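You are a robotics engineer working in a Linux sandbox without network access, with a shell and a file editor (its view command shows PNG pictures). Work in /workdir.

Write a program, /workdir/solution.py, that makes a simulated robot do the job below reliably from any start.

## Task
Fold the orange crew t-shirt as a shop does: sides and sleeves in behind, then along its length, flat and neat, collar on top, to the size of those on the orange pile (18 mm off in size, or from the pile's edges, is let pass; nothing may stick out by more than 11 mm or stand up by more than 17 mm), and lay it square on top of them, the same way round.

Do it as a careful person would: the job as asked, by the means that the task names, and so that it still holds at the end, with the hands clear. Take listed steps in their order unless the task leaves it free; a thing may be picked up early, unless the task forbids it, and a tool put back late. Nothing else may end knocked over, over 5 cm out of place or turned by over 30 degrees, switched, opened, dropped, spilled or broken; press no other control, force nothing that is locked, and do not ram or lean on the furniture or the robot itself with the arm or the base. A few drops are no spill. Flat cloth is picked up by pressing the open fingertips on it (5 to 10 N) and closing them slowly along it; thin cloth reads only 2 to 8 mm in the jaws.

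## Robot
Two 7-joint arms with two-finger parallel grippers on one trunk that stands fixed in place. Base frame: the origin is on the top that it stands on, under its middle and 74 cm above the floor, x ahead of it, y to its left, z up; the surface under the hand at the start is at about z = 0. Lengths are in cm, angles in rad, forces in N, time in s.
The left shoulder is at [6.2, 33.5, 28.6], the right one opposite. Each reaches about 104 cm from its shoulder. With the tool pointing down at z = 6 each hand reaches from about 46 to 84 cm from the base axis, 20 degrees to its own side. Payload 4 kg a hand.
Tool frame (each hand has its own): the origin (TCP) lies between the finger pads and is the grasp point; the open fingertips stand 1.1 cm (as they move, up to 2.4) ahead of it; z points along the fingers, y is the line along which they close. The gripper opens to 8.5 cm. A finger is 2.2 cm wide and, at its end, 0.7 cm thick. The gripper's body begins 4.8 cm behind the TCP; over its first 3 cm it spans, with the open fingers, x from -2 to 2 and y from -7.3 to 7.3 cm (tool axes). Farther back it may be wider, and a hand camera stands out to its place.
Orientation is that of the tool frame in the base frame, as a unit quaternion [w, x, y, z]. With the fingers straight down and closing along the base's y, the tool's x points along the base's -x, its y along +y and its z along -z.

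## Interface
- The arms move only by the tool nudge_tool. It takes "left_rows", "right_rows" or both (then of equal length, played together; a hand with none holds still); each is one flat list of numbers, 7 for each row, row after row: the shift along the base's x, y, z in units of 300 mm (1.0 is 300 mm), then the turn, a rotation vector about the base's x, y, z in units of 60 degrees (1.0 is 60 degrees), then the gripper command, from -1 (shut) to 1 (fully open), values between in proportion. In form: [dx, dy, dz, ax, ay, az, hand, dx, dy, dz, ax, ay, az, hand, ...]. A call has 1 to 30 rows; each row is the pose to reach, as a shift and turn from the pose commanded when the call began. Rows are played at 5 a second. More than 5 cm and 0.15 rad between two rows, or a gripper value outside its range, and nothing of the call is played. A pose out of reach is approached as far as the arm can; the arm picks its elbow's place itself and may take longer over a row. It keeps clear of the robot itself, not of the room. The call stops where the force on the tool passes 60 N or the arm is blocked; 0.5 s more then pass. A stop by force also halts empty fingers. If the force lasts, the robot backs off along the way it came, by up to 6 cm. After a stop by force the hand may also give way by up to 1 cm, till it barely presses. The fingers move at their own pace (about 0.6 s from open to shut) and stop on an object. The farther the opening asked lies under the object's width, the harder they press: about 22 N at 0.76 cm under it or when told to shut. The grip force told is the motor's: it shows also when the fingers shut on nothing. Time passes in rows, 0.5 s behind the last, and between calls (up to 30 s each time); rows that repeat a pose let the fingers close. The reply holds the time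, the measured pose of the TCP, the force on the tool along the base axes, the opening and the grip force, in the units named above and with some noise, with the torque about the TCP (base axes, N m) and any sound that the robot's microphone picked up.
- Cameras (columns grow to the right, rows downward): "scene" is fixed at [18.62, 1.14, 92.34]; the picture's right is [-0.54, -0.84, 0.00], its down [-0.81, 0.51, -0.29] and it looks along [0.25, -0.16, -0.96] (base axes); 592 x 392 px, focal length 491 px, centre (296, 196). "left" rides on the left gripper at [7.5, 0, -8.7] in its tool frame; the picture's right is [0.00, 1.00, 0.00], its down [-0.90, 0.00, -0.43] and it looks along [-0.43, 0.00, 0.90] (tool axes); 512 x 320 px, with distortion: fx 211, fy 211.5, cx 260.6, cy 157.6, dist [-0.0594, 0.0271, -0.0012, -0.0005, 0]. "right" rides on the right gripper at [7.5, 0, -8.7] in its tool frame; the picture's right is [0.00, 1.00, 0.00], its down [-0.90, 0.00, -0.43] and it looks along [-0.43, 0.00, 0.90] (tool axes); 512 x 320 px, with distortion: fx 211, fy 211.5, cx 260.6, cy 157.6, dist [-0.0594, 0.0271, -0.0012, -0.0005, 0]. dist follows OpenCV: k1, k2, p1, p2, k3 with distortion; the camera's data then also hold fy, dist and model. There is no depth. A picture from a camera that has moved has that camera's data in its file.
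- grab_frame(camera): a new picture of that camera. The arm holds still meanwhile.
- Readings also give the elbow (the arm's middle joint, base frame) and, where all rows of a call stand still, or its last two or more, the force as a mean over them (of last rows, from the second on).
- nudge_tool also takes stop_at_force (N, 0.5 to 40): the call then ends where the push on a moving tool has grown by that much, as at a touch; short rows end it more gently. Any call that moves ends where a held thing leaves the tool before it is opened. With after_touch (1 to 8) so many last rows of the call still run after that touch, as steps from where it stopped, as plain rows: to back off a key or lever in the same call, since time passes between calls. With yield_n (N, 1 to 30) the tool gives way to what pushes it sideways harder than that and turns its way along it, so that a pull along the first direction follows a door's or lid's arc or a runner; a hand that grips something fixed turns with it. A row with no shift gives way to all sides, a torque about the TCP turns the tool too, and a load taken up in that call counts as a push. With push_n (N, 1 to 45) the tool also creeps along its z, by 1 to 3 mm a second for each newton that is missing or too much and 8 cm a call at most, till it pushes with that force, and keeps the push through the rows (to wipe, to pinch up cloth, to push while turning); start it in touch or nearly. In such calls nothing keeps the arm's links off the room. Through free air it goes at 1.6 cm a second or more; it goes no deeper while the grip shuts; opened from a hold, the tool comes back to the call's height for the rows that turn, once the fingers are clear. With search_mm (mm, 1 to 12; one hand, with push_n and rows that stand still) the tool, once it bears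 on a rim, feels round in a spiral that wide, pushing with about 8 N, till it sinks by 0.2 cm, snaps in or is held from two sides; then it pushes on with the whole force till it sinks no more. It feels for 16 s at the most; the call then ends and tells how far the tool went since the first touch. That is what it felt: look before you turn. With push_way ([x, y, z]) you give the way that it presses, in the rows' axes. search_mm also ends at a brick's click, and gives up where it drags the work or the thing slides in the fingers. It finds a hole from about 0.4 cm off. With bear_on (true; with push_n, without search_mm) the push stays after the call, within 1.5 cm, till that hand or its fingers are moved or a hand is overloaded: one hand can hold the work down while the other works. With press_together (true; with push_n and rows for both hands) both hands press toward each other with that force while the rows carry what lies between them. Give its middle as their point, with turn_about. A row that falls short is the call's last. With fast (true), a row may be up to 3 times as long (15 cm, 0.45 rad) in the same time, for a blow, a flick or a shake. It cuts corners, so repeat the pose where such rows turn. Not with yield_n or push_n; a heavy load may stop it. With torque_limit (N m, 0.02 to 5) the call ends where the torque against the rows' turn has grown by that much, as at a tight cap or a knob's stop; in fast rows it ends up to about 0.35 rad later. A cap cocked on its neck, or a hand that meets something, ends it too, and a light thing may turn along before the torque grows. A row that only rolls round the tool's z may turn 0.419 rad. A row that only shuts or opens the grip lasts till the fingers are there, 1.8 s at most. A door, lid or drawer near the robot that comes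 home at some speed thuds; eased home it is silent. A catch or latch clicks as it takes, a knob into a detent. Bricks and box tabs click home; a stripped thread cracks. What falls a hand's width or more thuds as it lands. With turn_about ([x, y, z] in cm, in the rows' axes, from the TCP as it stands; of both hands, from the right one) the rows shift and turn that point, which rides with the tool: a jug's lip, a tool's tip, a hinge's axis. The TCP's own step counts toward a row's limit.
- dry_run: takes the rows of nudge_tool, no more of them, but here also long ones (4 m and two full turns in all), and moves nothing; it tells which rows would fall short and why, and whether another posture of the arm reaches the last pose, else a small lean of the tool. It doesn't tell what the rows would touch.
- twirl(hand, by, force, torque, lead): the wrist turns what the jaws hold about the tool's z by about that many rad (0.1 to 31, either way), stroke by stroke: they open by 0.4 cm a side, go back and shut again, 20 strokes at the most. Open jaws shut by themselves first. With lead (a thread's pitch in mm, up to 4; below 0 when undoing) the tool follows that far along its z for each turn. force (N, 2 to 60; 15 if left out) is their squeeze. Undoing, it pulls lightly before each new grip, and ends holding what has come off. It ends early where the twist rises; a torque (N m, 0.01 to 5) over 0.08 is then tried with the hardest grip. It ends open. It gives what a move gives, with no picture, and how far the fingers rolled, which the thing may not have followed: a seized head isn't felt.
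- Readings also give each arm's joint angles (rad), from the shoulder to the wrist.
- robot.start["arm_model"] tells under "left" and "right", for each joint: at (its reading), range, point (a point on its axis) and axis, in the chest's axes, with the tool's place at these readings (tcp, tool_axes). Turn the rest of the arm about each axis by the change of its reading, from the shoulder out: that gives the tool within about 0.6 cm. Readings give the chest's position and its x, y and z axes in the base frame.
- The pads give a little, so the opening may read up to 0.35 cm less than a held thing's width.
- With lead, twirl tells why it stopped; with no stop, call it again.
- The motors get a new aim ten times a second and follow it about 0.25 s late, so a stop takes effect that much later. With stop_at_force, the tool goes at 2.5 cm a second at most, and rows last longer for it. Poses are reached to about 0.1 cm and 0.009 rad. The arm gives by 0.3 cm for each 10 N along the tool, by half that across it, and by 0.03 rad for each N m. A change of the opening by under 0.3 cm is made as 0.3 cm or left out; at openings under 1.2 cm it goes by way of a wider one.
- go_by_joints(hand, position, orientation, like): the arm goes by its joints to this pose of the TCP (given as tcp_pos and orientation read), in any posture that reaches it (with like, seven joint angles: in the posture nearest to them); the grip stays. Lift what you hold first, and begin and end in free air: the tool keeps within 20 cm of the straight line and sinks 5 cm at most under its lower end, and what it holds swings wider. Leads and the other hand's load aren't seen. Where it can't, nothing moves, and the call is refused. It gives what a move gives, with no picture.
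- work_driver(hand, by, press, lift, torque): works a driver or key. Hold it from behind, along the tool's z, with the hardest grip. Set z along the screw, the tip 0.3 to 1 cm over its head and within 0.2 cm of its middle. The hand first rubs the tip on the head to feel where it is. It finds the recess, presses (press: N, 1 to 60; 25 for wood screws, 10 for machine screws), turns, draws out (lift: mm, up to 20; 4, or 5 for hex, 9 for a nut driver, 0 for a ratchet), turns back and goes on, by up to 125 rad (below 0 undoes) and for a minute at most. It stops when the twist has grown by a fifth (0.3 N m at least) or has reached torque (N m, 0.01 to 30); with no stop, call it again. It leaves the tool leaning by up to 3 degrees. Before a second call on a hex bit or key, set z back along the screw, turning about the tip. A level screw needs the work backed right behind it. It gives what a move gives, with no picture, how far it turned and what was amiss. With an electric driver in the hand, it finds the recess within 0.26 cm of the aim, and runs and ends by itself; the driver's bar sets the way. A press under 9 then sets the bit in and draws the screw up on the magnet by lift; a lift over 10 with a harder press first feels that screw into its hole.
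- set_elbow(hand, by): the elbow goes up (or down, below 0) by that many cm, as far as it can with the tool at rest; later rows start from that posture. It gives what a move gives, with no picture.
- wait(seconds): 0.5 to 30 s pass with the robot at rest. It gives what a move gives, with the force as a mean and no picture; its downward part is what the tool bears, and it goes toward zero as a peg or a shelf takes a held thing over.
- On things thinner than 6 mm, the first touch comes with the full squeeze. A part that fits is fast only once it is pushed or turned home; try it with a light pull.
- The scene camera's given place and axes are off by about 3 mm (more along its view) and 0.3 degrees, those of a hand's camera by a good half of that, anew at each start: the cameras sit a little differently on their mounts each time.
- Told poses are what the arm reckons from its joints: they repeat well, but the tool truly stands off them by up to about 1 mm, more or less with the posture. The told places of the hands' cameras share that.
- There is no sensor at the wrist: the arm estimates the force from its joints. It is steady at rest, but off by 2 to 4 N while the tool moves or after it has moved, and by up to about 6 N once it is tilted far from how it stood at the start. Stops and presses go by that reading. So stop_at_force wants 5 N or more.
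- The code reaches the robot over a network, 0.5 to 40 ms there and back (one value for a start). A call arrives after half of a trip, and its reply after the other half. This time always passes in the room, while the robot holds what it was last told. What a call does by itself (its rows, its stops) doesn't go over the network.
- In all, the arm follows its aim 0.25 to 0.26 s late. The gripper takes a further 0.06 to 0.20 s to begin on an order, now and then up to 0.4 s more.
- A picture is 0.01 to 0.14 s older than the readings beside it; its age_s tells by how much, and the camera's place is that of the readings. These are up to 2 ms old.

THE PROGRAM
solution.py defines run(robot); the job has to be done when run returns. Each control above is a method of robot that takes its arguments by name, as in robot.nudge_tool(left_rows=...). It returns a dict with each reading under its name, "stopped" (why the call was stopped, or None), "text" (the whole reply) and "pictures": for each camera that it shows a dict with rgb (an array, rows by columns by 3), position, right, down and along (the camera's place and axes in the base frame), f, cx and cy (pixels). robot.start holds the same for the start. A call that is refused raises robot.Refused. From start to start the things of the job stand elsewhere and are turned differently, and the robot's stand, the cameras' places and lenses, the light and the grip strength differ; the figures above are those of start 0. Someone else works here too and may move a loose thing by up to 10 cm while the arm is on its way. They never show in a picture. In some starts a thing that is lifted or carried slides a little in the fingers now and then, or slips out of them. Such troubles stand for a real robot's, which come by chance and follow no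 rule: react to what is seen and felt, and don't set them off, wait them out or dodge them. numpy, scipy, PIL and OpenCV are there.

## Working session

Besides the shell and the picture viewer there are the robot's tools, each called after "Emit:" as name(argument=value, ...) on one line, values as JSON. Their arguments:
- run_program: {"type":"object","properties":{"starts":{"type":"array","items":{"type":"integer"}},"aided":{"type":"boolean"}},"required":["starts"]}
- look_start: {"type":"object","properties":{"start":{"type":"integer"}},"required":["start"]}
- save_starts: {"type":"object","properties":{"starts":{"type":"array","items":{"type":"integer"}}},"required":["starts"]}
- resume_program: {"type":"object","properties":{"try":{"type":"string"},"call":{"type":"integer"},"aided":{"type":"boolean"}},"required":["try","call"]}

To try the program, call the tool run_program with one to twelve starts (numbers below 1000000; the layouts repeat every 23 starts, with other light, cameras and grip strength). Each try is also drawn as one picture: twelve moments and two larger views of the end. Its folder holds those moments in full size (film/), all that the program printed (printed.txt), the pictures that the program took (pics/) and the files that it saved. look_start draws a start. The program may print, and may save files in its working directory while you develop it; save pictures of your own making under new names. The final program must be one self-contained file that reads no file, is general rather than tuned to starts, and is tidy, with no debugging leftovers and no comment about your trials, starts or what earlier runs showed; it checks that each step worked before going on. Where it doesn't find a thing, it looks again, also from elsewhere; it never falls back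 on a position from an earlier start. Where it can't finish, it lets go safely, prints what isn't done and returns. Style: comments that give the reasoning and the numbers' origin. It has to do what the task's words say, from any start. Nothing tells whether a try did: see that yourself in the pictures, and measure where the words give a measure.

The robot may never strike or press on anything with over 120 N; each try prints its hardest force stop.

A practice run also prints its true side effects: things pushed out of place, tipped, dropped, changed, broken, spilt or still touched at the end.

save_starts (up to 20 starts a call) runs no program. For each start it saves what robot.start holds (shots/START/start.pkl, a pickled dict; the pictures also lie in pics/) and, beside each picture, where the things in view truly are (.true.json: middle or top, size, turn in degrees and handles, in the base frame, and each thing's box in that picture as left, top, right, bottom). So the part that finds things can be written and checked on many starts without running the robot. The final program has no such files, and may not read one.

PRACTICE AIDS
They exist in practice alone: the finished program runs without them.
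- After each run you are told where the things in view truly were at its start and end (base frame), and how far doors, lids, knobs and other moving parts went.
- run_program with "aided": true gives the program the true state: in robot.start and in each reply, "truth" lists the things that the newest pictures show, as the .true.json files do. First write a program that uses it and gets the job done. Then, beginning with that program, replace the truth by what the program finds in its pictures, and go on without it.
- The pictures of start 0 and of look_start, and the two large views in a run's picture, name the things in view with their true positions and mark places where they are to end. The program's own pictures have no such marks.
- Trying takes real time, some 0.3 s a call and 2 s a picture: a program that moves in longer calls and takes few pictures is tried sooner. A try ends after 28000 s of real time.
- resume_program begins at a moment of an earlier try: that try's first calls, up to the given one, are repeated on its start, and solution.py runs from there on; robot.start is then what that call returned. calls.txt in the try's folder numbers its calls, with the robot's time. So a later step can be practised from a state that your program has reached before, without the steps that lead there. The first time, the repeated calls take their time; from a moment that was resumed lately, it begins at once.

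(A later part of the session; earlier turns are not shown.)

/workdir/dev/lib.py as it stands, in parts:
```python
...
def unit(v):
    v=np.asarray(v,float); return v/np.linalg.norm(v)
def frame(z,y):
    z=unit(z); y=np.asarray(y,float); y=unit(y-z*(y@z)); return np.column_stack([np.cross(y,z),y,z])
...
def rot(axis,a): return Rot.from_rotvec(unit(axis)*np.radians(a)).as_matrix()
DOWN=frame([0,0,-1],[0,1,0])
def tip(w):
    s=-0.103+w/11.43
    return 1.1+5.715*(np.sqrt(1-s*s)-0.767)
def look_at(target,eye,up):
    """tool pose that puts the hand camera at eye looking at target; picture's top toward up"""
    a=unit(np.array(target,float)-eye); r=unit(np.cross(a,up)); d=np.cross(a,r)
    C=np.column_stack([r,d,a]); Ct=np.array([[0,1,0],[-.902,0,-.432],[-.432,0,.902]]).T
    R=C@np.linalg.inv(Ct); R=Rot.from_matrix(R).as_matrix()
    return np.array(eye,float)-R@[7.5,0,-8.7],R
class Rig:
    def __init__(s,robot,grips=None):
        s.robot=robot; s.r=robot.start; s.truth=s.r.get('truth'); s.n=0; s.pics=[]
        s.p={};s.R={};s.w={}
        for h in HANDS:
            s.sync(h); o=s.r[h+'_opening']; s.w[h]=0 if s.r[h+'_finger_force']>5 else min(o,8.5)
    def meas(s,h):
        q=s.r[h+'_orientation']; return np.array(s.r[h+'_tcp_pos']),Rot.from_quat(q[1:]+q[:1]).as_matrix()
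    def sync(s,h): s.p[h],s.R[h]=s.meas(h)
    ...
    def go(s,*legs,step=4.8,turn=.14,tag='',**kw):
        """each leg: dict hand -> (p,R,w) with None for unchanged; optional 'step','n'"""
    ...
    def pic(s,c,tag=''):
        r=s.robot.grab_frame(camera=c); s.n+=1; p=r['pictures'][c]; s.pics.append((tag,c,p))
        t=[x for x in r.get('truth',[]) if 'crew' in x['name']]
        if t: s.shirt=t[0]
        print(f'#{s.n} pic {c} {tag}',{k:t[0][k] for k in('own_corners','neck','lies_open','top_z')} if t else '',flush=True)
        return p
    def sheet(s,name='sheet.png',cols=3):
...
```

Emit:
run_program(starts=[0,3,19], aided=true)

```text
start 0: the program ran to its end; ended at 20 s after 17 calls; force stops 0; side effects: crew tee is still touched; picture: runs/005_start0/film.png
truly, at the start (base frame, cm): orange crew t-shirt middle [42.4, -1.8, 3.0], its own corners (two of the hem, then the upper outer ends) [[50.2, -3.7, 0.2], [43.5, 1.1, 0.5], [43.5, 6.8, 0.1], [48.0, -10.6, 0.1]], the middle of its top edge [32.5, 0.6, 0.9], 18% lying open; folded orange t-shirt middle [31.6, 28.5, 3.1], turned 113.0 degrees; folded orange t-shirt middle [30.8, 27.5, 1.0], turned 111.0 degrees
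truly, at the end (base frame, cm): orange crew t-shirt middle [38.5, 26.4, 22.7], its own corners (two of the hem, then the upper outer ends) [[38.5, 31.3, 29.8], [41.2, 28.8, 35.2], [38.3, 28.0, 41.0], [44.5, 18.0, 0.1]], the middle of its top edge [43.2, 28.4, 14.1], 11% lying open; folded orange t-shirt middle [31.6, 28.5, 3.1], turned 113.0 degrees; folded orange t-shirt middle [30.8, 27.5, 1.0], turned 111.0 degrees
]], 'neck': [32.5, 0.6, 0.9], 'lies_open': 0.18, 'top_z': 8.8}
#4 down t=4.2 real=9 l:[43.5, 6.1, 2.9] F[-1.6, -2.7, 12.7] o4.28 r:[47.9, -10.3, 2.8] F[-0.3, -0.3, 10.7] o4.12 
#5 pic left  {'own_corners': [[50.2, -3.7, 0.2], [43.5, 1.1, 0.3], [43.6, 6.8, 0.1], [47.9, -10.5, 0.1]], 'neck': [32.4, 0.8, 1.0], 'lies_open': 0.17, 'top_z': 6.9}
#6 pic right  {'own_corners': [[50.2, -3.7, 0.2], [43.5, 1.1, 0.3], [43.6, 6.8, 0.1], [47.9, -10.5, 0.1]], 'neck': [32.4, 0.8, 1.0], 'lies_open': 0.17, 'top_z': 6.9}
#7 pinch t=16.2 real=119 l:[43.5, 6.3, 3.2] F[-0.2, -1.4, 6.9] o0.85 r:[47.8, -10.2, 3.0] F[0.6, 2.0, 6.6] o0.79 
#8 pic left  {'own_corners': [[50.2, -3.7, 0.2], [43.5, 1.2, 0.3], [43.6, 6.9, 0.1], [47.8, -10.2, 0.1]], 'neck': [32.4, 0.7, 1.0], 'lies_open': 0.17, 'top_z': 7.0}
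#9 pic right  {'own_corners': [[50.2, -3.7, 0.2], [43.5, 1.2, 0.3], [43.6, 6.9, 0.1], [47.8, -10.2, 0.1]], 'neck': [32.4, 0.7, 1.0], 'lies_open': 0.17, 'top_z': 7.0}
#10 lift t=19.0 real=28 l:[37.7, 21.7, 44.8] F[2.0, -10.9, -2.6] o0.49 r:[37.9, -21.6, 44.8] F[1.0, 10.1, -1.1] o0.85 
#11 pic left  {'own_corners': [[41.1, 10.5, 34.9], [40.7, 18.1, 36.7], [37.8, 22.3, 40.7], [40.4, -22.5, 40.3]], 'neck': [39.0, -1.3, 26.2], 'lies_open': 0.2, 'top_z': 44.3}
#12 pic right  {'own_corners': [[41.0, 10.5, 34.9], [40.6, 18.1, 36.6], [37.8, 22.3, 40.7], [40.4, -22.4, 40.2]], 'neck': [38.9, -1.3, 26.2], 'lies_open': 0.2, 'top_z': 44.3}
#13 pic scene  {'own_corners': [[41.1, 10.5, 35.0], [40.5, 18.1, 36.6], [37.7, 22.3, 40.8], [40.3, -22.4, 40.2]], 'neck': [38.6, -1.3, 26.1], 'lies_open': 0.21, 'top_z': 44.3}
#14 spread t=20.4 real=13 l:[37.9, 26.5, 44.6] F[-0.7, -1.2, 0.9] o0.43 ERR 1.6 0.00 q[-0.021, 0.045, -0.237, 1.368, 0.014, 1.731, 2.93] r:[38.0, -26.4, 44.7] F[0.4, -1.3, 0.2] o0.0 ERR 1.6 0.01 q[-0.915, 0.298, -1.539, 1.344, 0.309, 1.782, 2.59] stopped in row 3 (right hand): the held thing left the tool; the commanded pose is now the measured one
#15 pic left  {'own_corners': [[39.1, 31.1, 29.6], [41.6, 28.4, 35.2], [38.3, 28.0, 41.0], [44.5, 18.0, 0.1]], 'neck': [43.0, 26.8, 14.2], 'lies_open': 0.11, 'top_z': 43.9}
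#16 pic right  {'own_corners': [[38.9, 31.1, 29.7], [41.4, 28.6, 35.2], [38.3, 28.0, 41.0], [44.5, 18.0, 0.1]], 'neck': [43.2, 27.5, 14.2], 'lies_open': 0.11, 'top_z': 43.9}
#17 pic scene  {'own_corners': [[38.7, 31.2, 29.7], [41.3, 28.7, 35.2], [38.3, 28.0, 41.0], [44.5, 18.0, 0.1]], 'neck': [43.2, 28.0, 14.2], 'lies_open': 0.11, 'top_z': 43.9}
clock Sat Dec 26 05:32:45 2026

start 3: the program ran to its end; ended at 15 s after 17 calls; force stops 0; side effects: crew tee is still touched; picture: runs/005_start3/film.png
truly, at the start (base frame, cm): orange crew t-shirt middle [27.2, -7.8, 3.0], its own corners (two of the hem, then the upper outer ends) [[35.0, -9.6, 0.2], [28.2, -4.9, 0.5], [28.0, 0.8, 0.1], [33.1, -16.5, 0.1]], the middle of its top edge [17.2, -5.8, 0.9], 18% lying open; folded orange t-shirt middle [31.2, 30.0, 3.1], turned 95.0 degrees
truly, at the end (base frame, cm): orange crew t-shirt middle [39.6, -31.3, 19.0], its own corners (two of the hem, then the upper outer ends) [[43.3, -37.3, 14.5], [40.4, -18.9, 0.2], [40.7, -45.5, 0.1], [38.3, -28.2, 40.7]], the middle of its top edge [31.9, -33.3, 18.3], 15% lying open; folded orange t-shirt middle [31.2, 30.0, 3.1], turned 95.0 degrees; folded orange t-shirt middle [30.0, 29.1, 1.0], turned 93.0 degrees
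z': 8.8}
#3 pic right  {'own_corners': [[35.0, -9.6, 0.2], [28.2, -4.9, 0.5], [28.0, 0.8, 0.1], [33.1, -16.5, 0.1]], 'neck': [17.2, -5.8, 0.9], 'lies_open': 0.18, 'top_z': 8.8}
#4 down t=4.0 real=14 l:[28.0, 0.0, 2.8] F[-2.2, -2.4, 12.6] o4.03 r:[32.8, -16.0, 2.8] F[-1.8, 0.0, 16.5] o4.12 
#5 pic left  {'own_corners': [[35.1, -9.5, 0.2], [28.2, -4.9, 0.3], [28.1, 0.8, 0.1], [33.0, -16.5, 0.1]], 'neck': [17.1, -5.7, 1.0], 'lies_open': 0.17, 'top_z': 6.8}
#6 pic right  {'own_corners': [[35.1, -9.5, 0.2], [28.2, -4.9, 0.3], [28.1, 0.8, 0.1], [33.0, -16.5, 0.1]], 'neck': [17.1, -5.7, 1.0], 'lies_open': 0.17, 'top_z': 6.8}
#7 pinch t=10.9 real=72 l:[28.0, 0.3, 3.1] F[-1.2, -0.6, 6.9] o0.67 r:[32.9, -16.1, 3.0] F[0.1, 0.6, 7.0] o0.73 
#8 pic left  {'own_corners': [[35.1, -9.6, 0.2], [28.2, -4.9, 0.3], [28.1, 0.8, 0.0], [32.9, -16.2, 0.0]], 'neck': [17.1, -5.7, 1.0], 'lies_open': 0.17, 'top_z': 7.1}
#9 pic right  {'own_corners': [[35.1, -9.6, 0.2], [28.2, -4.9, 0.3], [28.1, 0.8, 0.0], [32.9, -16.2, 0.0]], 'neck': [17.1, -5.7, 1.0], 'lies_open': 0.17, 'top_z': 7.1}
#10 lift t=13.8 real=30 l:[37.9, 22.0, 44.6] F[-0.2, -3.5, -2.8] o0.56 r:[38.0, -21.9, 44.8] F[-0.8, 4.5, -1.1] o0.59 
#11 pic left  {'own_corners': [[43.3, 6.8, 31.3], [41.7, 21.5, 33.0], [42.1, 17.9, 27.7], [38.4, -22.4, 40.9]], 'neck': [40.2, -9.2, 20.7], 'lies_open': 0.2, 'top_z': 43.7}
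#12 pic right  {'own_corners': [[43.0, 6.9, 31.4], [41.3, 22.2, 32.5], [42.4, 17.4, 26.1], [38.4, -22.4, 40.9]], 'neck': [40.0, -9.9, 20.2], 'lies_open': 0.2, 'top_z': 43.7}
#13 pic scene  {'own_corners': [[43.0, 6.9, 31.4], [41.3, 22.2, 32.5], [42.4, 17.4, 26.1], [38.4, -22.4, 40.9]], 'neck': [40.0, -9.9, 20.2], 'lies_open': 0.2, 'top_z': 43.7}
#14 spread t=15.0 real=14 l:[37.8, 27.8, 44.6] F[-0.8, -1.1, -1.6] o0.0 r:[38.0, -27.7, 44.8] F[-0.8, -0.3, 0.9] o0.56 stopped in row 3 (left hand): the held thing left the tool; the commanded pose is now the measured one
#15 pic left  {'own_corners': [[43.4, -37.5, 14.6], [40.4, -18.9, 0.2], [40.8, -45.8, 0.1], [38.4, -28.2, 40.7]], 'neck': [32.1, -33.8, 18.4], 'lies_open': 0.15, 'top_z': 43.7}
#16 pic right  {'own_corners': [[43.3, -37.3, 14.5], [40.4, -18.9, 0.2], [40.7, -45.5, 0.1], [38.3, -28.2, 40.7]], 'neck': [31.9, -33.3, 18.3], 'lies_open': 0.15, 'top_z': 43.7}
#17 pic scene  {'own_corners': [[43.3, -37.3, 14.5], [40.4, -18.9, 0.2], [40.7, -45.5, 0.1], [38.3, -28.2, 40.7]], 'neck': [31.9, -33.3, 18.3], 'lies_open': 0.15, 'top_z': 43.7}
clock Sat Dec 26 05:32:06 2026

start 19: the program ran to its end; ended at 16 s after 17 calls; force stops 0; side effects: crew tee is still touched; picture: runs/005_start19/film.png
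truly, at the start (base frame, cm): orange crew t-shirt middle [31.9, 2.6, 3.0], its own corners (two of the hem, then the upper outer ends) [[39.1, -0.8, 0.2], [33.5, 5.2, 0.5], [34.6, 10.8, 0.1], [35.7, -7.1, 0.1]], the middle of its top edge [22.6, 6.8, 0.9], 18% lying open; folded orange t-shirt middle [34.4, 38.7, 3.1], turned 67.0 degrees; folded orange t-shirt middle [33.4, 38.4, 1.0], turned 65.0 degrees
truly, at the end (base frame, cm): orange crew t-shirt middle [37.4, 26.7, 23.6], its own corners (two of the hem, then the upper outer ends) [[38.5, 31.1, 29.9], [40.9, 29.3, 35.9], [37.5, 28.6, 41.3], [44.8, 23.3, 0.1]], the middle of its top edge [37.6, 31.1, 14.4], 9% lying open; folded orange t-shirt middle [34.4, 39.5, 3.1], turned 70.0 degrees
0.8, 0.2], [33.5, 5.2, 0.5], [34.6, 10.8, 0.1], [35.7, -7.1, 0.1]], 'neck': [22.6, 6.8, 0.9], 'lies_open': 0.18, 'top_z': 8.8}
#4 down t=4.2 real=15 l:[34.5, 10.1, 2.9] F[-1.5, -0.7, 17.0] o3.92 r:[35.5, -6.5, 2.8] F[-2.8, -0.4, 13.4] o4.14 
#5 pic left  {'own_corners': [[39.2, -0.8, 0.2], [33.5, 5.3, 0.3], [34.6, 10.9, 0.1], [35.7, -7.0, 0.1]], 'neck': [22.5, 6.9, 1.0], 'lies_open': 0.17, 'top_z': 6.8}
#6 pic right  {'own_corners': [[39.2, -0.8, 0.2], [33.5, 5.3, 0.3], [34.6, 10.9, 0.1], [35.7, -7.0, 0.1]], 'neck': [22.5, 6.9, 1.0], 'lies_open': 0.17, 'top_z': 6.8}
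#7 pinch t=12.0 real=88 l:[34.6, 10.4, 3.3] F[-0.2, 2.2, 6.7] o0.59 ERR 1.0 0.01 q[0.166, 0.752, -0.719, 2.112, 0.901, 0.613, 1.927] r:[35.6, -6.6, 3.1] F[0.3, 1.6, 7.5] o0.59 
#8 pic left  {'own_corners': [[39.2, -0.8, 0.2], [33.5, 5.4, 0.3], [34.7, 11.0, 0.1], [35.9, -6.9, 0.1]], 'neck': [22.5, 6.8, 1.0], 'lies_open': 0.17, 'top_z': 6.9}
#9 pic right  {'own_corners': [[39.2, -0.8, 0.2], [33.5, 5.4, 0.3], [34.7, 11.0, 0.1], [35.9, -6.9, 0.1]], 'neck': [22.5, 6.8, 1.0], 'lies_open': 0.17, 'top_z': 6.9}
#10 lift t=14.8 real=26 l:[37.8, 21.4, 44.8] F[-2.8, -11.4, 0.0] o0.44 r:[37.8, -21.6, 44.8] F[-0.8, 14.4, -0.5] o0.67 
#11 pic left  {'own_corners': [[44.2, 10.8, 35.9], [40.6, 17.6, 36.8], [37.3, 22.0, 41.0], [42.0, -23.2, 38.2]], 'neck': [38.5, -1.5, 26.3], 'lies_open': 0.21, 'top_z': 44.4}
#12 pic right  {'own_corners': [[44.7, 10.7, 36.2], [40.4, 17.5, 36.7], [37.3, 22.0, 41.0], [42.0, -23.2, 38.2]], 'neck': [38.6, -1.5, 26.3], 'lies_open': 0.21, 'top_z': 44.4}
#13 pic scene  {'own_corners': [[45.3, 10.6, 36.7], [40.5, 17.5, 36.8], [37.3, 22.0, 41.0], [42.0, -23.2, 38.1]], 'neck': [38.5, -1.5, 26.3], 'lies_open': 0.21, 'top_z': 44.4}
#14 spread t=16.0 real=12 l:[37.9, 27.3, 44.7] F[-1.0, 2.6, -0.9] o0.44 r:[37.9, -27.4, 44.7] F[0.2, 0.7, -0.3] o0.0 stopped in row 3 (right hand): the held thing left the tool; the commanded pose is now the measured one
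#15 pic left  {'own_corners': [[37.9, 32.2, 30.5], [40.6, 29.8, 36.1], [37.5, 28.7, 41.3], [44.9, 23.3, 0.1]], 'neck': [37.9, 33.4, 14.7], 'lies_open': 0.1, 'top_z': 44.3}
#16 pic right  {'own_corners': [[38.1, 31.4, 30.1], [40.8, 29.6, 36.0], [37.5, 28.7, 41.3], [44.8, 23.3, 0.1]], 'neck': [37.8, 32.2, 14.5], 'lies_open': 0.09, 'top_z': 44.3}
#17 pic scene  {'own_corners': [[38.4, 31.1, 29.9], [40.9, 29.3, 36.0], [37.5, 28.6, 41.3], [44.8, 23.3, 0.1]], 'neck': [37.6, 31.2, 14.4], 'lies_open': 0.09, 'top_z': 44.3}
clock Sat Dec 26 05:32:19 2026
```

```bash
cd /workdir; grep -H clock runs/*/printed.txt
```

```text
runs/005_start0/printed.txt:clock Sat Dec 26 05:29:42 2026
runs/005_start0/printed.txt:clock Sat Dec 26 05:32:45 2026
runs/005_start19/printed.txt:clock Sat Dec 26 05:29:42 2026
runs/005_start19/printed.txt:clock Sat Dec 26 05:32:19 2026
runs/005_start3/printed.txt:clock Sat Dec 26 05:29:44 2026
runs/005_start3/printed.txt:clock Sat Dec 26 05:32:06 2026
```

View /workdir/runs/005_start0/sheet.png

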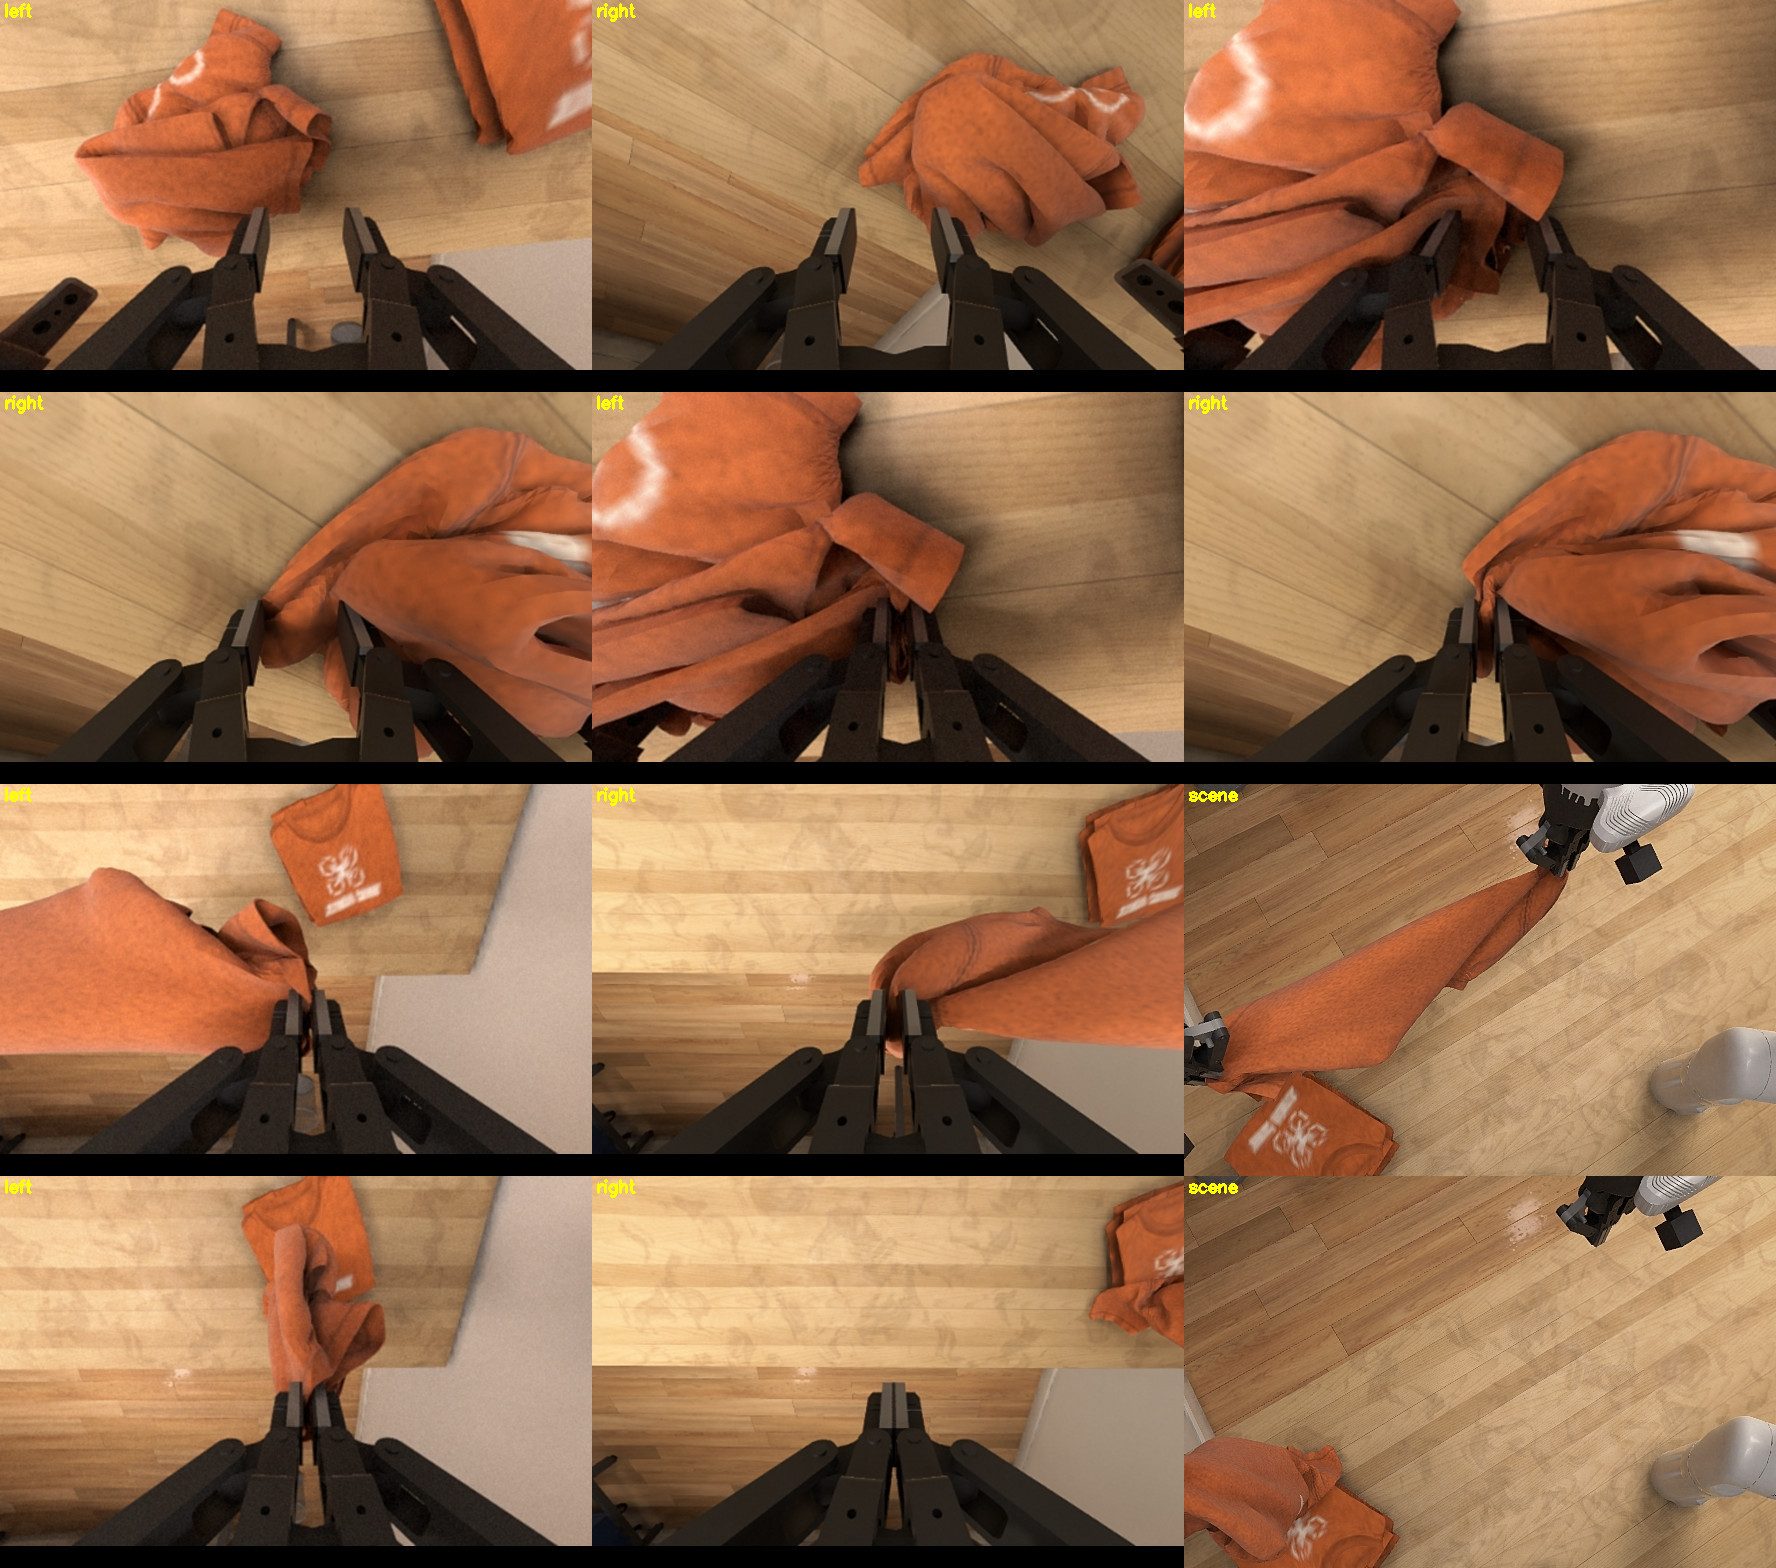

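```bash
cd /workdir; python3 - <<'E'
s=open('dev/lib.py').read()
s=s.replace("class Rig:","""import os,builtins
def print(*a,**k):
    with open('log.txt','a') as f: builtins.print(*a,file=f)
def start_no(): return int(os.getcwd().split('start')[-1].split('_')[0])
def shirt(g): return [t for t in g.truth if 'crew' in t['name']][0]
class Rig:""")
open('dev/lib.py','w').write(s)
E
cat > solution.py <<'E'
import sys; sys.path.insert(0,'/workdir/dev')
from lib import *
def run(robot):
    g=Rig(robot); print('clock',time.ctime())
    try: body(g)
    finally: g.sheet(); print('clock',time.ctime())
def pinch(g,tg,w,dz,n):
    g.go({h:(p+[0,0,6],R,w) for h,(p,R) in tg.items()},{h:(p+[0,0,tip(w)+1],) for h,(p,R) in tg.items()},{**{h:(p+[0,0,tip(w)+dz],) for h,(p,R) in tg.items()},'n':2},tag='down')
    g.go({**{h:(p+[0,0,tip(0)+dz+.1],None,0) for h,(p,R) in tg.items()},'n':n},tag='close')
def body(g):
    v=start_no()//23
    sh=shirt(g); c=np.array(sh['centre']); neck=np.array(sh['neck'])
    h,o='left','right'
    if v==0:
        for w in(8.5,4,0):
            g.go({o:([40,-30,4],None,w)}); g.go({o:([40,-30,0],),'step':.3},stop_at_force=8,tag='touch'); g.robot.wait(seconds=.5)
            g.go({o:([40,-30,5],)})
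    d=neck-c; d[2]=0; d=unit(d)
    P=neck*[1,1,0]
    R=frame([0,0,-1],[0,1,0]) if v%2 else frame([0,0,-1],d)
    if v>=6: P=np.array([[47.9,-10.3,0],[40,-3,4.5],[38,-9,0],[46,6,0],[51,-4,1],[38,8,0]][v-6],float); R=DOWN
    w=[4,4,3,3,5,5][v%6]; dz=[.1,.1,.2,.2,0,0][v%6]; n=[5,5,3,3,1,1][v%6]
    eye=np.array([35,-48,35.])
    g.go({h:(P+[0,0,15],R,w),o:look_at([38,0,35],eye,[0,0,1])},tag='above')
    pinch(g,{h:(P,R)},w,dz,n)
    g.pic(h)
    Rh=rot([1,1,0],-45)@DOWN
    g.go({h:(P+[0,0,20],)},{h:([38,0,62],Rh)},tag='lift')
    g.pic(o);g.pic('scene')
    g.go({h:([38,0,62],Rh),'n':1},{h:([38,-6,70],)},{h:([38,6,55],)},{h:([38,-6,70],)},{h:([38,0,62],)},{'n':4},step=14,fast=True,tag='shake')
    g.pic(o)
    g.go({h:([36,0,50],),o:look_at([36,-15,0],np.array([36,-45,50.]),[0,0,1])},{h:([36,-35,4],rot([1,0,0],-35)@DOWN)},tag='lay')
    g.pic(o);g.pic('scene')
E
```

```text
(no output)
```

Emit:
run_program(starts=[0,23,46,69,92,115,138,161,184,207,230,253], aided=true)

```text
start 0: the program ran to its end; ended at 49 s after 24 calls; force stops 0; side effects: none; picture: runs/006_start0/film.png
truly, at the start (base frame, cm): orange crew t-shirt middle [42.4, -1.8, 3.0], its own corners (two of the hem, then the upper outer ends) [[50.2, -3.7, 0.2], [43.5, 1.1, 0.5], [43.5, 6.8, 0.1], [48.0, -10.6, 0.1]], the middle of its top edge [32.5, 0.6, 0.9], 18% lying open; folded orange t-shirt middle [31.6, 28.5, 3.1], turned 113.0 degrees; folded orange t-shirt middle [30.8, 27.5, 1.0], turned 111.0 degrees
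truly, at the end (base frame, cm): orange crew t-shirt middle [39.3, 0.3, 3.8], its own corners (two of the hem, then the upper outer ends) [[42.2, -4.4, 0.1], [36.4, 5.6, 0.4], [31.7, 7.9, 1.4], [27.1, 5.8, 1.3]], the middle of its top edge [47.1, -3.3, 10.1], 17% lying open

start 23: the program ran to its end; ended at 22 s after 12 calls; force stops 0; side effects: crew tee is still touched; picture: runs/006_start23/film.png
truly, at the start (base frame, cm): orange crew t-shirt middle [42.4, -1.8, 3.0], its own corners (two of the hem, then the upper outer ends) [[50.2, -3.7, 0.2], [43.5, 1.1, 0.5], [43.5, 6.8, 0.1], [48.0, -10.6, 0.1]], the middle of its top edge [32.5, 0.6, 0.9], 18% lying open; folded orange t-shirt middle [31.6, 28.5, 3.1], turned 113.0 degrees; folded orange t-shirt middle [30.8, 27.5, 1.0], turned 111.0 degrees
truly, at the end (base frame, cm): orange crew t-shirt middle [38.5, -15.2, 1.9], its own corners (two of the hem, then the upper outer ends) [[38.7, 0.0, 0.3], [40.2, -0.1, 0.4], [35.7, -21.5, 0.1], [35.4, -14.9, 1.3]], the middle of its top edge [36.3, -36.0, 2.5], 32% lying open

start 46: the program ran to its end; ended at 27 s after 12 calls; force stops 0; side effects: crew tee is still touched; picture: runs/006_start46/film.png
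truly, at the start (base frame, cm): orange crew t-shirt middle [42.4, -1.8, 3.0], its own corners (two of the hem, then the upper outer ends) [[50.2, -3.7, 0.2], [43.5, 1.1, 0.5], [43.5, 6.8, 0.1], [48.0, -10.6, 0.1]], the middle of its top edge [32.5, 0.6, 0.9], 18% lying open; folded orange t-shirt middle [31.6, 28.5, 3.1], turned 113.0 degrees; folded orange t-shirt middle [30.8, 27.5, 1.0], turned 111.0 degrees
truly, at the end (base frame, cm): orange crew t-shirt middle [37.6, -13.2, 1.9], its own corners (two of the hem, then the upper outer ends) [[38.1, 2.2, 0.5], [40.9, -1.1, 0.2], [33.1, -12.0, 1.6], [32.5, -11.2, 1.2]], the middle of its top edge [36.2, -36.4, 2.0], 30% lying open

start 69: the program ran to its end; ended at 22 s after 12 calls; force stops 0; side effects: none; picture: runs/006_start69/film.png
truly, at the start (base frame, cm): orange crew t-shirt middle [42.4, -1.8, 3.0], its own corners (two of the hem, then the upper outer ends) [[50.2, -3.7, 0.2], [43.5, 1.1, 0.5], [43.5, 6.8, 0.1], [48.0, -10.6, 0.1]], the middle of its top edge [32.5, 0.6, 0.9], 18% lying open; folded orange t-shirt middle [31.6, 28.5, 3.1], turned 113.0 degrees; folded orange t-shirt middle [30.8, 27.5, 1.0], turned 111.0 degrees
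truly, at the end (base frame, cm): orange crew t-shirt middle [42.1, -2.0, 2.9], its own corners (two of the hem, then the upper outer ends) [[50.2, -3.7, 0.2], [43.4, 1.2, 0.3], [43.1, 7.0, 0.1], [48.0, -10.6, 0.1]], the middle of its top edge [32.3, 0.2, 0.9], 18% lying open

start 92: the program ran to its end; ended at 21 s after 12 calls; force stops 0; side effects: crew tee is still touched; picture: runs/006_start92/film.png
truly, at the start (base frame, cm): orange crew t-shirt middle [42.4, -1.8, 3.0], its own corners (two of the hem, then the upper outer ends) [[50.2, -3.7, 0.2], [43.5, 1.1, 0.5], [43.5, 6.8, 0.1], [48.0, -10.6, 0.1]], the middle of its top edge [32.5, 0.6, 0.9], 18% lying open; folded orange t-shirt middle [31.6, 28.5, 3.1], turned 113.0 degrees; folded orange t-shirt middle [30.8, 27.5, 1.0], turned 111.0 degrees
truly, at the end (base frame, cm): orange crew t-shirt middle [38.5, -18.0, 1.9], its own corners (two of the hem, then the upper outer ends) [[40.0, -2.4, 1.0], [33.0, -6.3, 0.2], [40.9, -22.7, 0.1], [34.6, -14.3, 1.1]], the middle of its top edge [41.9, -26.3, 2.7], 32% lying open

start 115: the program ran to its end; ended at 15 s after 12 calls; force stops 0; side effects: crew tee is still touched; picture: runs/006_start115/film.png
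truly, at the start (base frame, cm): orange crew t-shirt middle [42.4, -1.8, 3.0], its own corners (two of the hem, then the upper outer ends) [[50.2, -3.7, 0.2], [43.5, 1.1, 0.5], [43.5, 6.8, 0.1], [48.0, -10.6, 0.1]], the middle of its top edge [32.5, 0.6, 0.9], 18% lying open; folded orange t-shirt middle [31.6, 28.5, 3.1], turned 113.0 degrees; folded orange t-shirt middle [30.8, 27.5, 1.0], turned 111.0 degrees
truly, at the end (base frame, cm): orange crew t-shirt middle [41.8, -1.8, 41.2], its own corners (two of the hem, then the upper outer ends) [[46.1, -5.2, 17.8], [43.4, -7.5, 20.1], [44.9, 6.5, 39.0], [37.3, -2.0, 34.9]], the middle of its top edge [38.9, -1.0, 58.8], 10% lying open

start 138: the program ran to its end; ended at 22 s after 12 calls; force stops 0; side effects: crew tee is still touched; picture: runs/006_start138/film.png
truly, at the start (base frame, cm): orange crew t-shirt middle [42.4, -1.8, 3.0], its own corners (two of the hem, then the upper outer ends) [[50.2, -3.7, 0.2], [43.5, 1.1, 0.5], [43.5, 6.8, 0.1], [48.0, -10.6, 0.1]], the middle of its top edge [32.5, 0.6, 0.9], 18% lying open; folded orange t-shirt middle [31.6, 28.5, 3.1], turned 113.0 degrees; folded orange t-shirt middle [30.8, 27.5, 1.0], turned 111.0 degrees
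truly, at the end (base frame, cm): orange crew t-shirt middle [36.3, -17.0, 1.9], its own corners (two of the hem, then the upper outer ends) [[34.1, -20.7, 0.1], [44.5, 0.6, 0.2], [40.5, -2.5, 0.1], [35.7, -36.7, 1.6]], the middle of its top edge [31.4, -16.0, 0.2], 32% lying open

start 161: the program ran to its end; ended at 31 s after 12 calls; force stops 0; side effects: crew tee is still touched; picture: runs/006_start161/film.png
truly, at the start (base frame, cm): orange crew t-shirt middle [42.4, -1.8, 3.0], its own corners (two of the hem, then the upper outer ends) [[50.2, -3.7, 0.2], [43.5, 1.1, 0.5], [43.5, 6.8, 0.1], [48.0, -10.6, 0.1]], the middle of its top edge [32.5, 0.6, 0.9], 18% lying open; folded orange t-shirt middle [31.6, 28.5, 3.1], turned 113.0 degrees; folded orange t-shirt middle [30.8, 27.5, 1.0], turned 111.0 degrees
truly, at the end (base frame, cm): orange crew t-shirt middle [39.3, -23.4, 2.2], its own corners (two of the hem, then the upper outer ends) [[44.3, -18.7, 4.3], [35.9, -23.4, 3.5], [31.4, -12.1, 0.1], [46.0, -13.7, 0.1]], the middle of its top edge [34.1, -15.7, 0.1], 25% lying open

start 184: the program ran to its end; ended at 21 s after 12 calls; force stops 0; side effects: crew tee is still touched; picture: runs/006_start184/film.png
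truly, at the start (base frame, cm): orange crew t-shirt middle [42.4, -1.8, 3.0], its own corners (two of the hem, then the upper outer ends) [[50.2, -3.7, 0.2], [43.5, 1.1, 0.5], [43.5, 6.8, 0.1], [48.0, -10.6, 0.1]], the middle of its top edge [32.5, 0.6, 0.9], 18% lying open; folded orange t-shirt middle [31.6, 28.5, 3.1], turned 113.0 degrees; folded orange t-shirt middle [30.8, 27.5, 1.0], turned 111.0 degrees
truly, at the end (base frame, cm): orange crew t-shirt middle [39.5, -22.4, 2.4], its own corners (two of the hem, then the upper outer ends) [[37.9, -10.9, 2.8], [39.7, -20.1, 4.2], [33.4, -15.9, 0.1], [45.1, -9.4, 0.1]], the middle of its top edge [31.7, -19.6, 0.2], 22% lying open

start 207: the program ran to its end; ended at 26 s after 12 calls; force stops 0; side effects: crew tee is still touched; picture: runs/006_start207/film.png
truly, at the start (base frame, cm): orange crew t-shirt middle [42.4, -1.8, 3.0], its own corners (two of the hem, then the upper outer ends) [[50.2, -3.7, 0.2], [43.5, 1.1, 0.5], [43.5, 6.8, 0.1], [48.0, -10.6, 0.1]], the middle of its top edge [32.5, 0.6, 0.9], 18% lying open; folded orange t-shirt middle [31.6, 28.5, 3.1], turned 113.0 degrees; folded orange t-shirt middle [30.8, 27.5, 1.0], turned 111.0 degrees
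truly, at the end (base frame, cm): orange crew t-shirt middle [35.3, -14.2, 2.0], its own corners (two of the hem, then the upper outer ends) [[40.6, -23.2, 3.3], [29.1, -26.8, 4.7], [30.9, 1.3, 0.1], [38.2, 3.5, 0.1]], the middle of its top edge [32.8, -6.5, 0.5], 28% lying open

start 230: the program ran to its end; ended at 20 s after 12 calls; force stops 0; side effects: crew tee is still touched; picture: runs/006_start230/film.png
truly, at the start (base frame, cm): orange crew t-shirt middle [42.4, -1.8, 3.0], its own corners (two of the hem, then the upper outer ends) [[50.2, -3.7, 0.2], [43.5, 1.1, 0.5], [43.5, 6.8, 0.1], [48.0, -10.6, 0.1]], the middle of its top edge [32.5, 0.6, 0.9], 18% lying open; folded orange t-shirt middle [31.6, 28.5, 3.1], turned 113.0 degrees; folded orange t-shirt middle [30.8, 27.5, 1.0], turned 111.0 degrees
truly, at the end (base frame, cm): orange crew t-shirt middle [32.2, -25.2, 2.2], its own corners (two of the hem, then the upper outer ends) [[37.9, -19.0, 1.2], [26.0, -12.1, 0.3], [33.0, -17.7, 0.1], [41.0, -27.7, 0.1]], the middle of its top edge [37.3, -14.3, 2.2], 23% lying open

start 253: the program ran to its end; ended at 20 s after 12 calls; force stops 0; side effects: crew tee is still touched; picture: runs/006_start253/film.png
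truly, at the start (base frame, cm): orange crew t-shirt middle [42.4, -1.8, 3.0], its own corners (two of the hem, then the upper outer ends) [[50.2, -3.7, 0.2], [43.5, 1.1, 0.5], [43.5, 6.8, 0.1], [48.0, -10.6, 0.1]], the middle of its top edge [32.5, 0.6, 0.9], 18% lying open; folded orange t-shirt middle [31.6, 28.5, 3.1], turned 113.0 degrees; folded orange t-shirt middle [30.8, 27.5, 1.0], turned 111.0 degrees
truly, at the end (base frame, cm): orange crew t-shirt middle [34.0, -15.8, 2.0], its own corners (two of the hem, then the upper outer ends) [[36.3, 1.5, 0.2], [33.0, -8.8, 3.8], [39.9, -36.6, 0.1], [33.1, -2.1, 0.1]], the middle of its top edge [39.0, -13.6, 3.0], 30% lying open
```

```bash
cd /workdir; grep -H clock runs/006*/log.txt; cat runs/006_start0/log.txt
```

```text
runs/006_start0/log.txt:clock Sat Dec 26 05:34:40 2026
runs/006_start0/log.txt:clock Sat Dec 26 05:37:58 2026
runs/006_start115/log.txt:clock Sat Dec 26 05:35:26 2026
runs/006_start115/log.txt:clock Sat Dec 26 05:37:15 2026
runs/006_start138/log.txt:clock Sat Dec 26 05:35:25 2026
runs/006_start138/log.txt:clock Sat Dec 26 05:38:19 2026
runs/006_start161/log.txt:clock Sat Dec 26 05:35:30 2026
runs/006_start161/log.txt:clock Sat Dec 26 05:38:48 2026
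runs/006_start184/log.txt:clock Sat Dec 26 05:35:22 2026
runs/006_start184/log.txt:clock Sat Dec 26 05:37:54 2026
runs/006_start207/log.txt:clock Sat Dec 26 05:34:43 2026
runs/006_start207/log.txt:clock Sat Dec 26 05:37:53 2026
runs/006_start23/log.txt:clock Sat Dec 26 05:34:37 2026
runs/006_start23/log.txt:clock Sat Dec 26 05:36:53 2026
runs/006_start230/log.txt:clock Sat Dec 26 05:35:25 2026
runs/006_start230/log.txt:clock Sat Dec 26 05:37:53 2026
runs/006_start253/log.txt:clock Sat Dec 26 05:35:28 2026
runs/006_start253/log.txt:clock Sat Dec 26 05:37:51 2026
runs/006_start46/log.txt:clock Sat Dec 26 05:34:36 2026
runs/006_start46/log.txt:clock Sat Dec 26 05:37:48 2026
runs/006_start69/log.txt:clock Sat Dec 26 05:34:38 2026
runs/006_start69/log.txt:clock Sat Dec 26 05:35:41 2026
runs/006_start92/log.txt:clock Sat Dec 26 05:34:43 2026
runs/006_start92/log.txt:clock Sat Dec 26 05:37:06 2026
clock Sat Dec 26 05:34:40 2026
#1  t=2.0 real=2 r:[40.0, -29.9, 4.0] F[0.5, -1.3, 1.5] o8.51 
#2 touch t=5.0 real=3 r:[40.0, -30.0, 1.1] F[0.4, 0.0, 2.1] o8.51 ERR 1.1 0.00 q[-0.473, 0.838, -0.808, 2.192, 1.145, 0.632, 1.946] stopped in row 13 (right hand): the force on the tool changed by as much as was asked; the commanded pose now lies on the row's line, as far along as the tool got
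#3  t=6.8 real=1 r:[40.0, -30.0, 5.0] F[1.5, 0.8, -1.1] o8.51 
#4  t=8.1 real=1 r:[40.0, -30.0, 4.0] F[-0.4, 0.0, 1.6] o4.03 
#5 touch t=10.4 real=3 r:[40.0, -30.0, 2.2] F[1.6, 0.0, 2.9] o4.03 ERR 2.3 0.00 q[-0.494, 0.813, -0.836, 2.187, 1.096, 0.653, 1.986] stopped in row 9 (right hand): the force on the tool changed by as much as was asked; the commanded pose now lies on the row's line, as far along as the tool got
#6  t=12.2 real=1 r:[40.1, -30.1, 5.1] F[0.4, -0.2, 0.6] o4.03 
#7  t=13.5 real=1 r:[40.0, -30.0, 3.9] F[-0.3, -0.6, 0.5] o0.0 
#8 touch t=15.6 real=2 r:[40.0, -30.0, 2.4] F[1.7, 0.0, 1.7] o0.0 ERR 2.4 0.00 q[-0.494, 0.808, -0.836, 2.187, 1.089, 0.651, 1.991] stopped in row 8 (right hand): the force on the tool changed by as much as was asked; the commanded pose now lies on the row's line, as far along as the tool got
#9  t=17.4 real=1 r:[40.0, -30.1, 5.0] F[1.9, -1.7, 0.1] o0.0 
#10 above t=22.0 real=5 l:[32.5, 0.6, 15.0] F[0.5, 0.9, -0.3] o3.92 r:[35.7, -37.0, 31.9] F[-1.5, 0.9, -1.7] o0.0 
#11 down t=23.6 real=9 l:[32.8, 0.4, 2.9] F[0.8, 0.6, 13.4] o4.16 
#12 close t=35.5 real=116 l:[32.7, 0.4, 2.9] F[1.4, -0.8, 5.9] o0.2 
#13 pic left  {'own_corners': [[49.9, -3.7, 0.2], [43.1, 1.4, 0.4], [43.0, 7.2, 0.1], [47.7, -10.6, 0.1]], 'neck': [32.4, 1.4, 0.1], 'lies_open': 0.18, 'top_z': 8.5}
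#14 lift t=38.1 real=30 l:[35.3, 0.3, 41.2] F[-1.5, 0.7, -1.4] o0.0 ERR 21.0 0.75 q[0.724, 0.038, -0.276, 1.571, 0.246, 1.182, 1.401] stopped in row 10 (left hand): the held thing left the tool; the commanded pose is now the measured one
#15 pic right  {'own_corners': [[42.2, -4.4, 0.1], [36.4, 5.6, 0.4], [31.7, 7.9, 1.4], [27.1, 5.8, 1.3]], 'neck': [47.1, -3.3, 10.1], 'lies_open': 0.17, 'top_z': 12.5}
#16 pic scene  {'own_corners': [[42.2, -4.4, 0.1], [36.4, 5.6, 0.4], [31.7, 7.9, 1.4], [27.1, 5.8, 1.3]], 'neck': [47.2, -3.3, 10.1], 'lies_open': 0.17, 'top_z': 12.4}
#17 shake t=44.1 real=10 l:[38.0, -0.0, 62.0] F[-1.0, -3.3, -0.4] o0.0 
#18 pic right  {'own_corners': [[42.2, -4.4, 0.1], [36.4, 5.6, 0.4], [31.7, 7.9, 1.4], [27.1, 5.8, 1.3]], 'neck': [47.1, -3.3, 10.1], 'lies_open': 0.17, 'top_z': 12.5}
#19 lay t=49.0 real=5 l:[36.0, -35.0, 4.0] F[0.5, -1.6, -1.7] o0.0 r:[36.0, -42.0, 38.9] F[0.1, -0.8, -2.8] o0.0 
#20 pic right  {'own_corners': [[42.2, -4.4, 0.1], [36.4, 5.6, 0.4], [31.7, 7.9, 1.4], [27.1, 5.8, 1.3]], 'neck': [47.1, -3.3, 10.1], 'lies_open': 0.17, 'top_z': 12.5}
#21 pic scene  {'own_corners': [[42.2, -4.4, 0.1], [36.4, 5.6, 0.4], [31.7, 7.9, 1.4], [27.1, 5.8, 1.3]], 'neck': [47.1, -3.3, 10.1], 'lies_open': 0.17, 'top_z': 12.5}
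clock Sat Dec 26 05:37:58 2026
```

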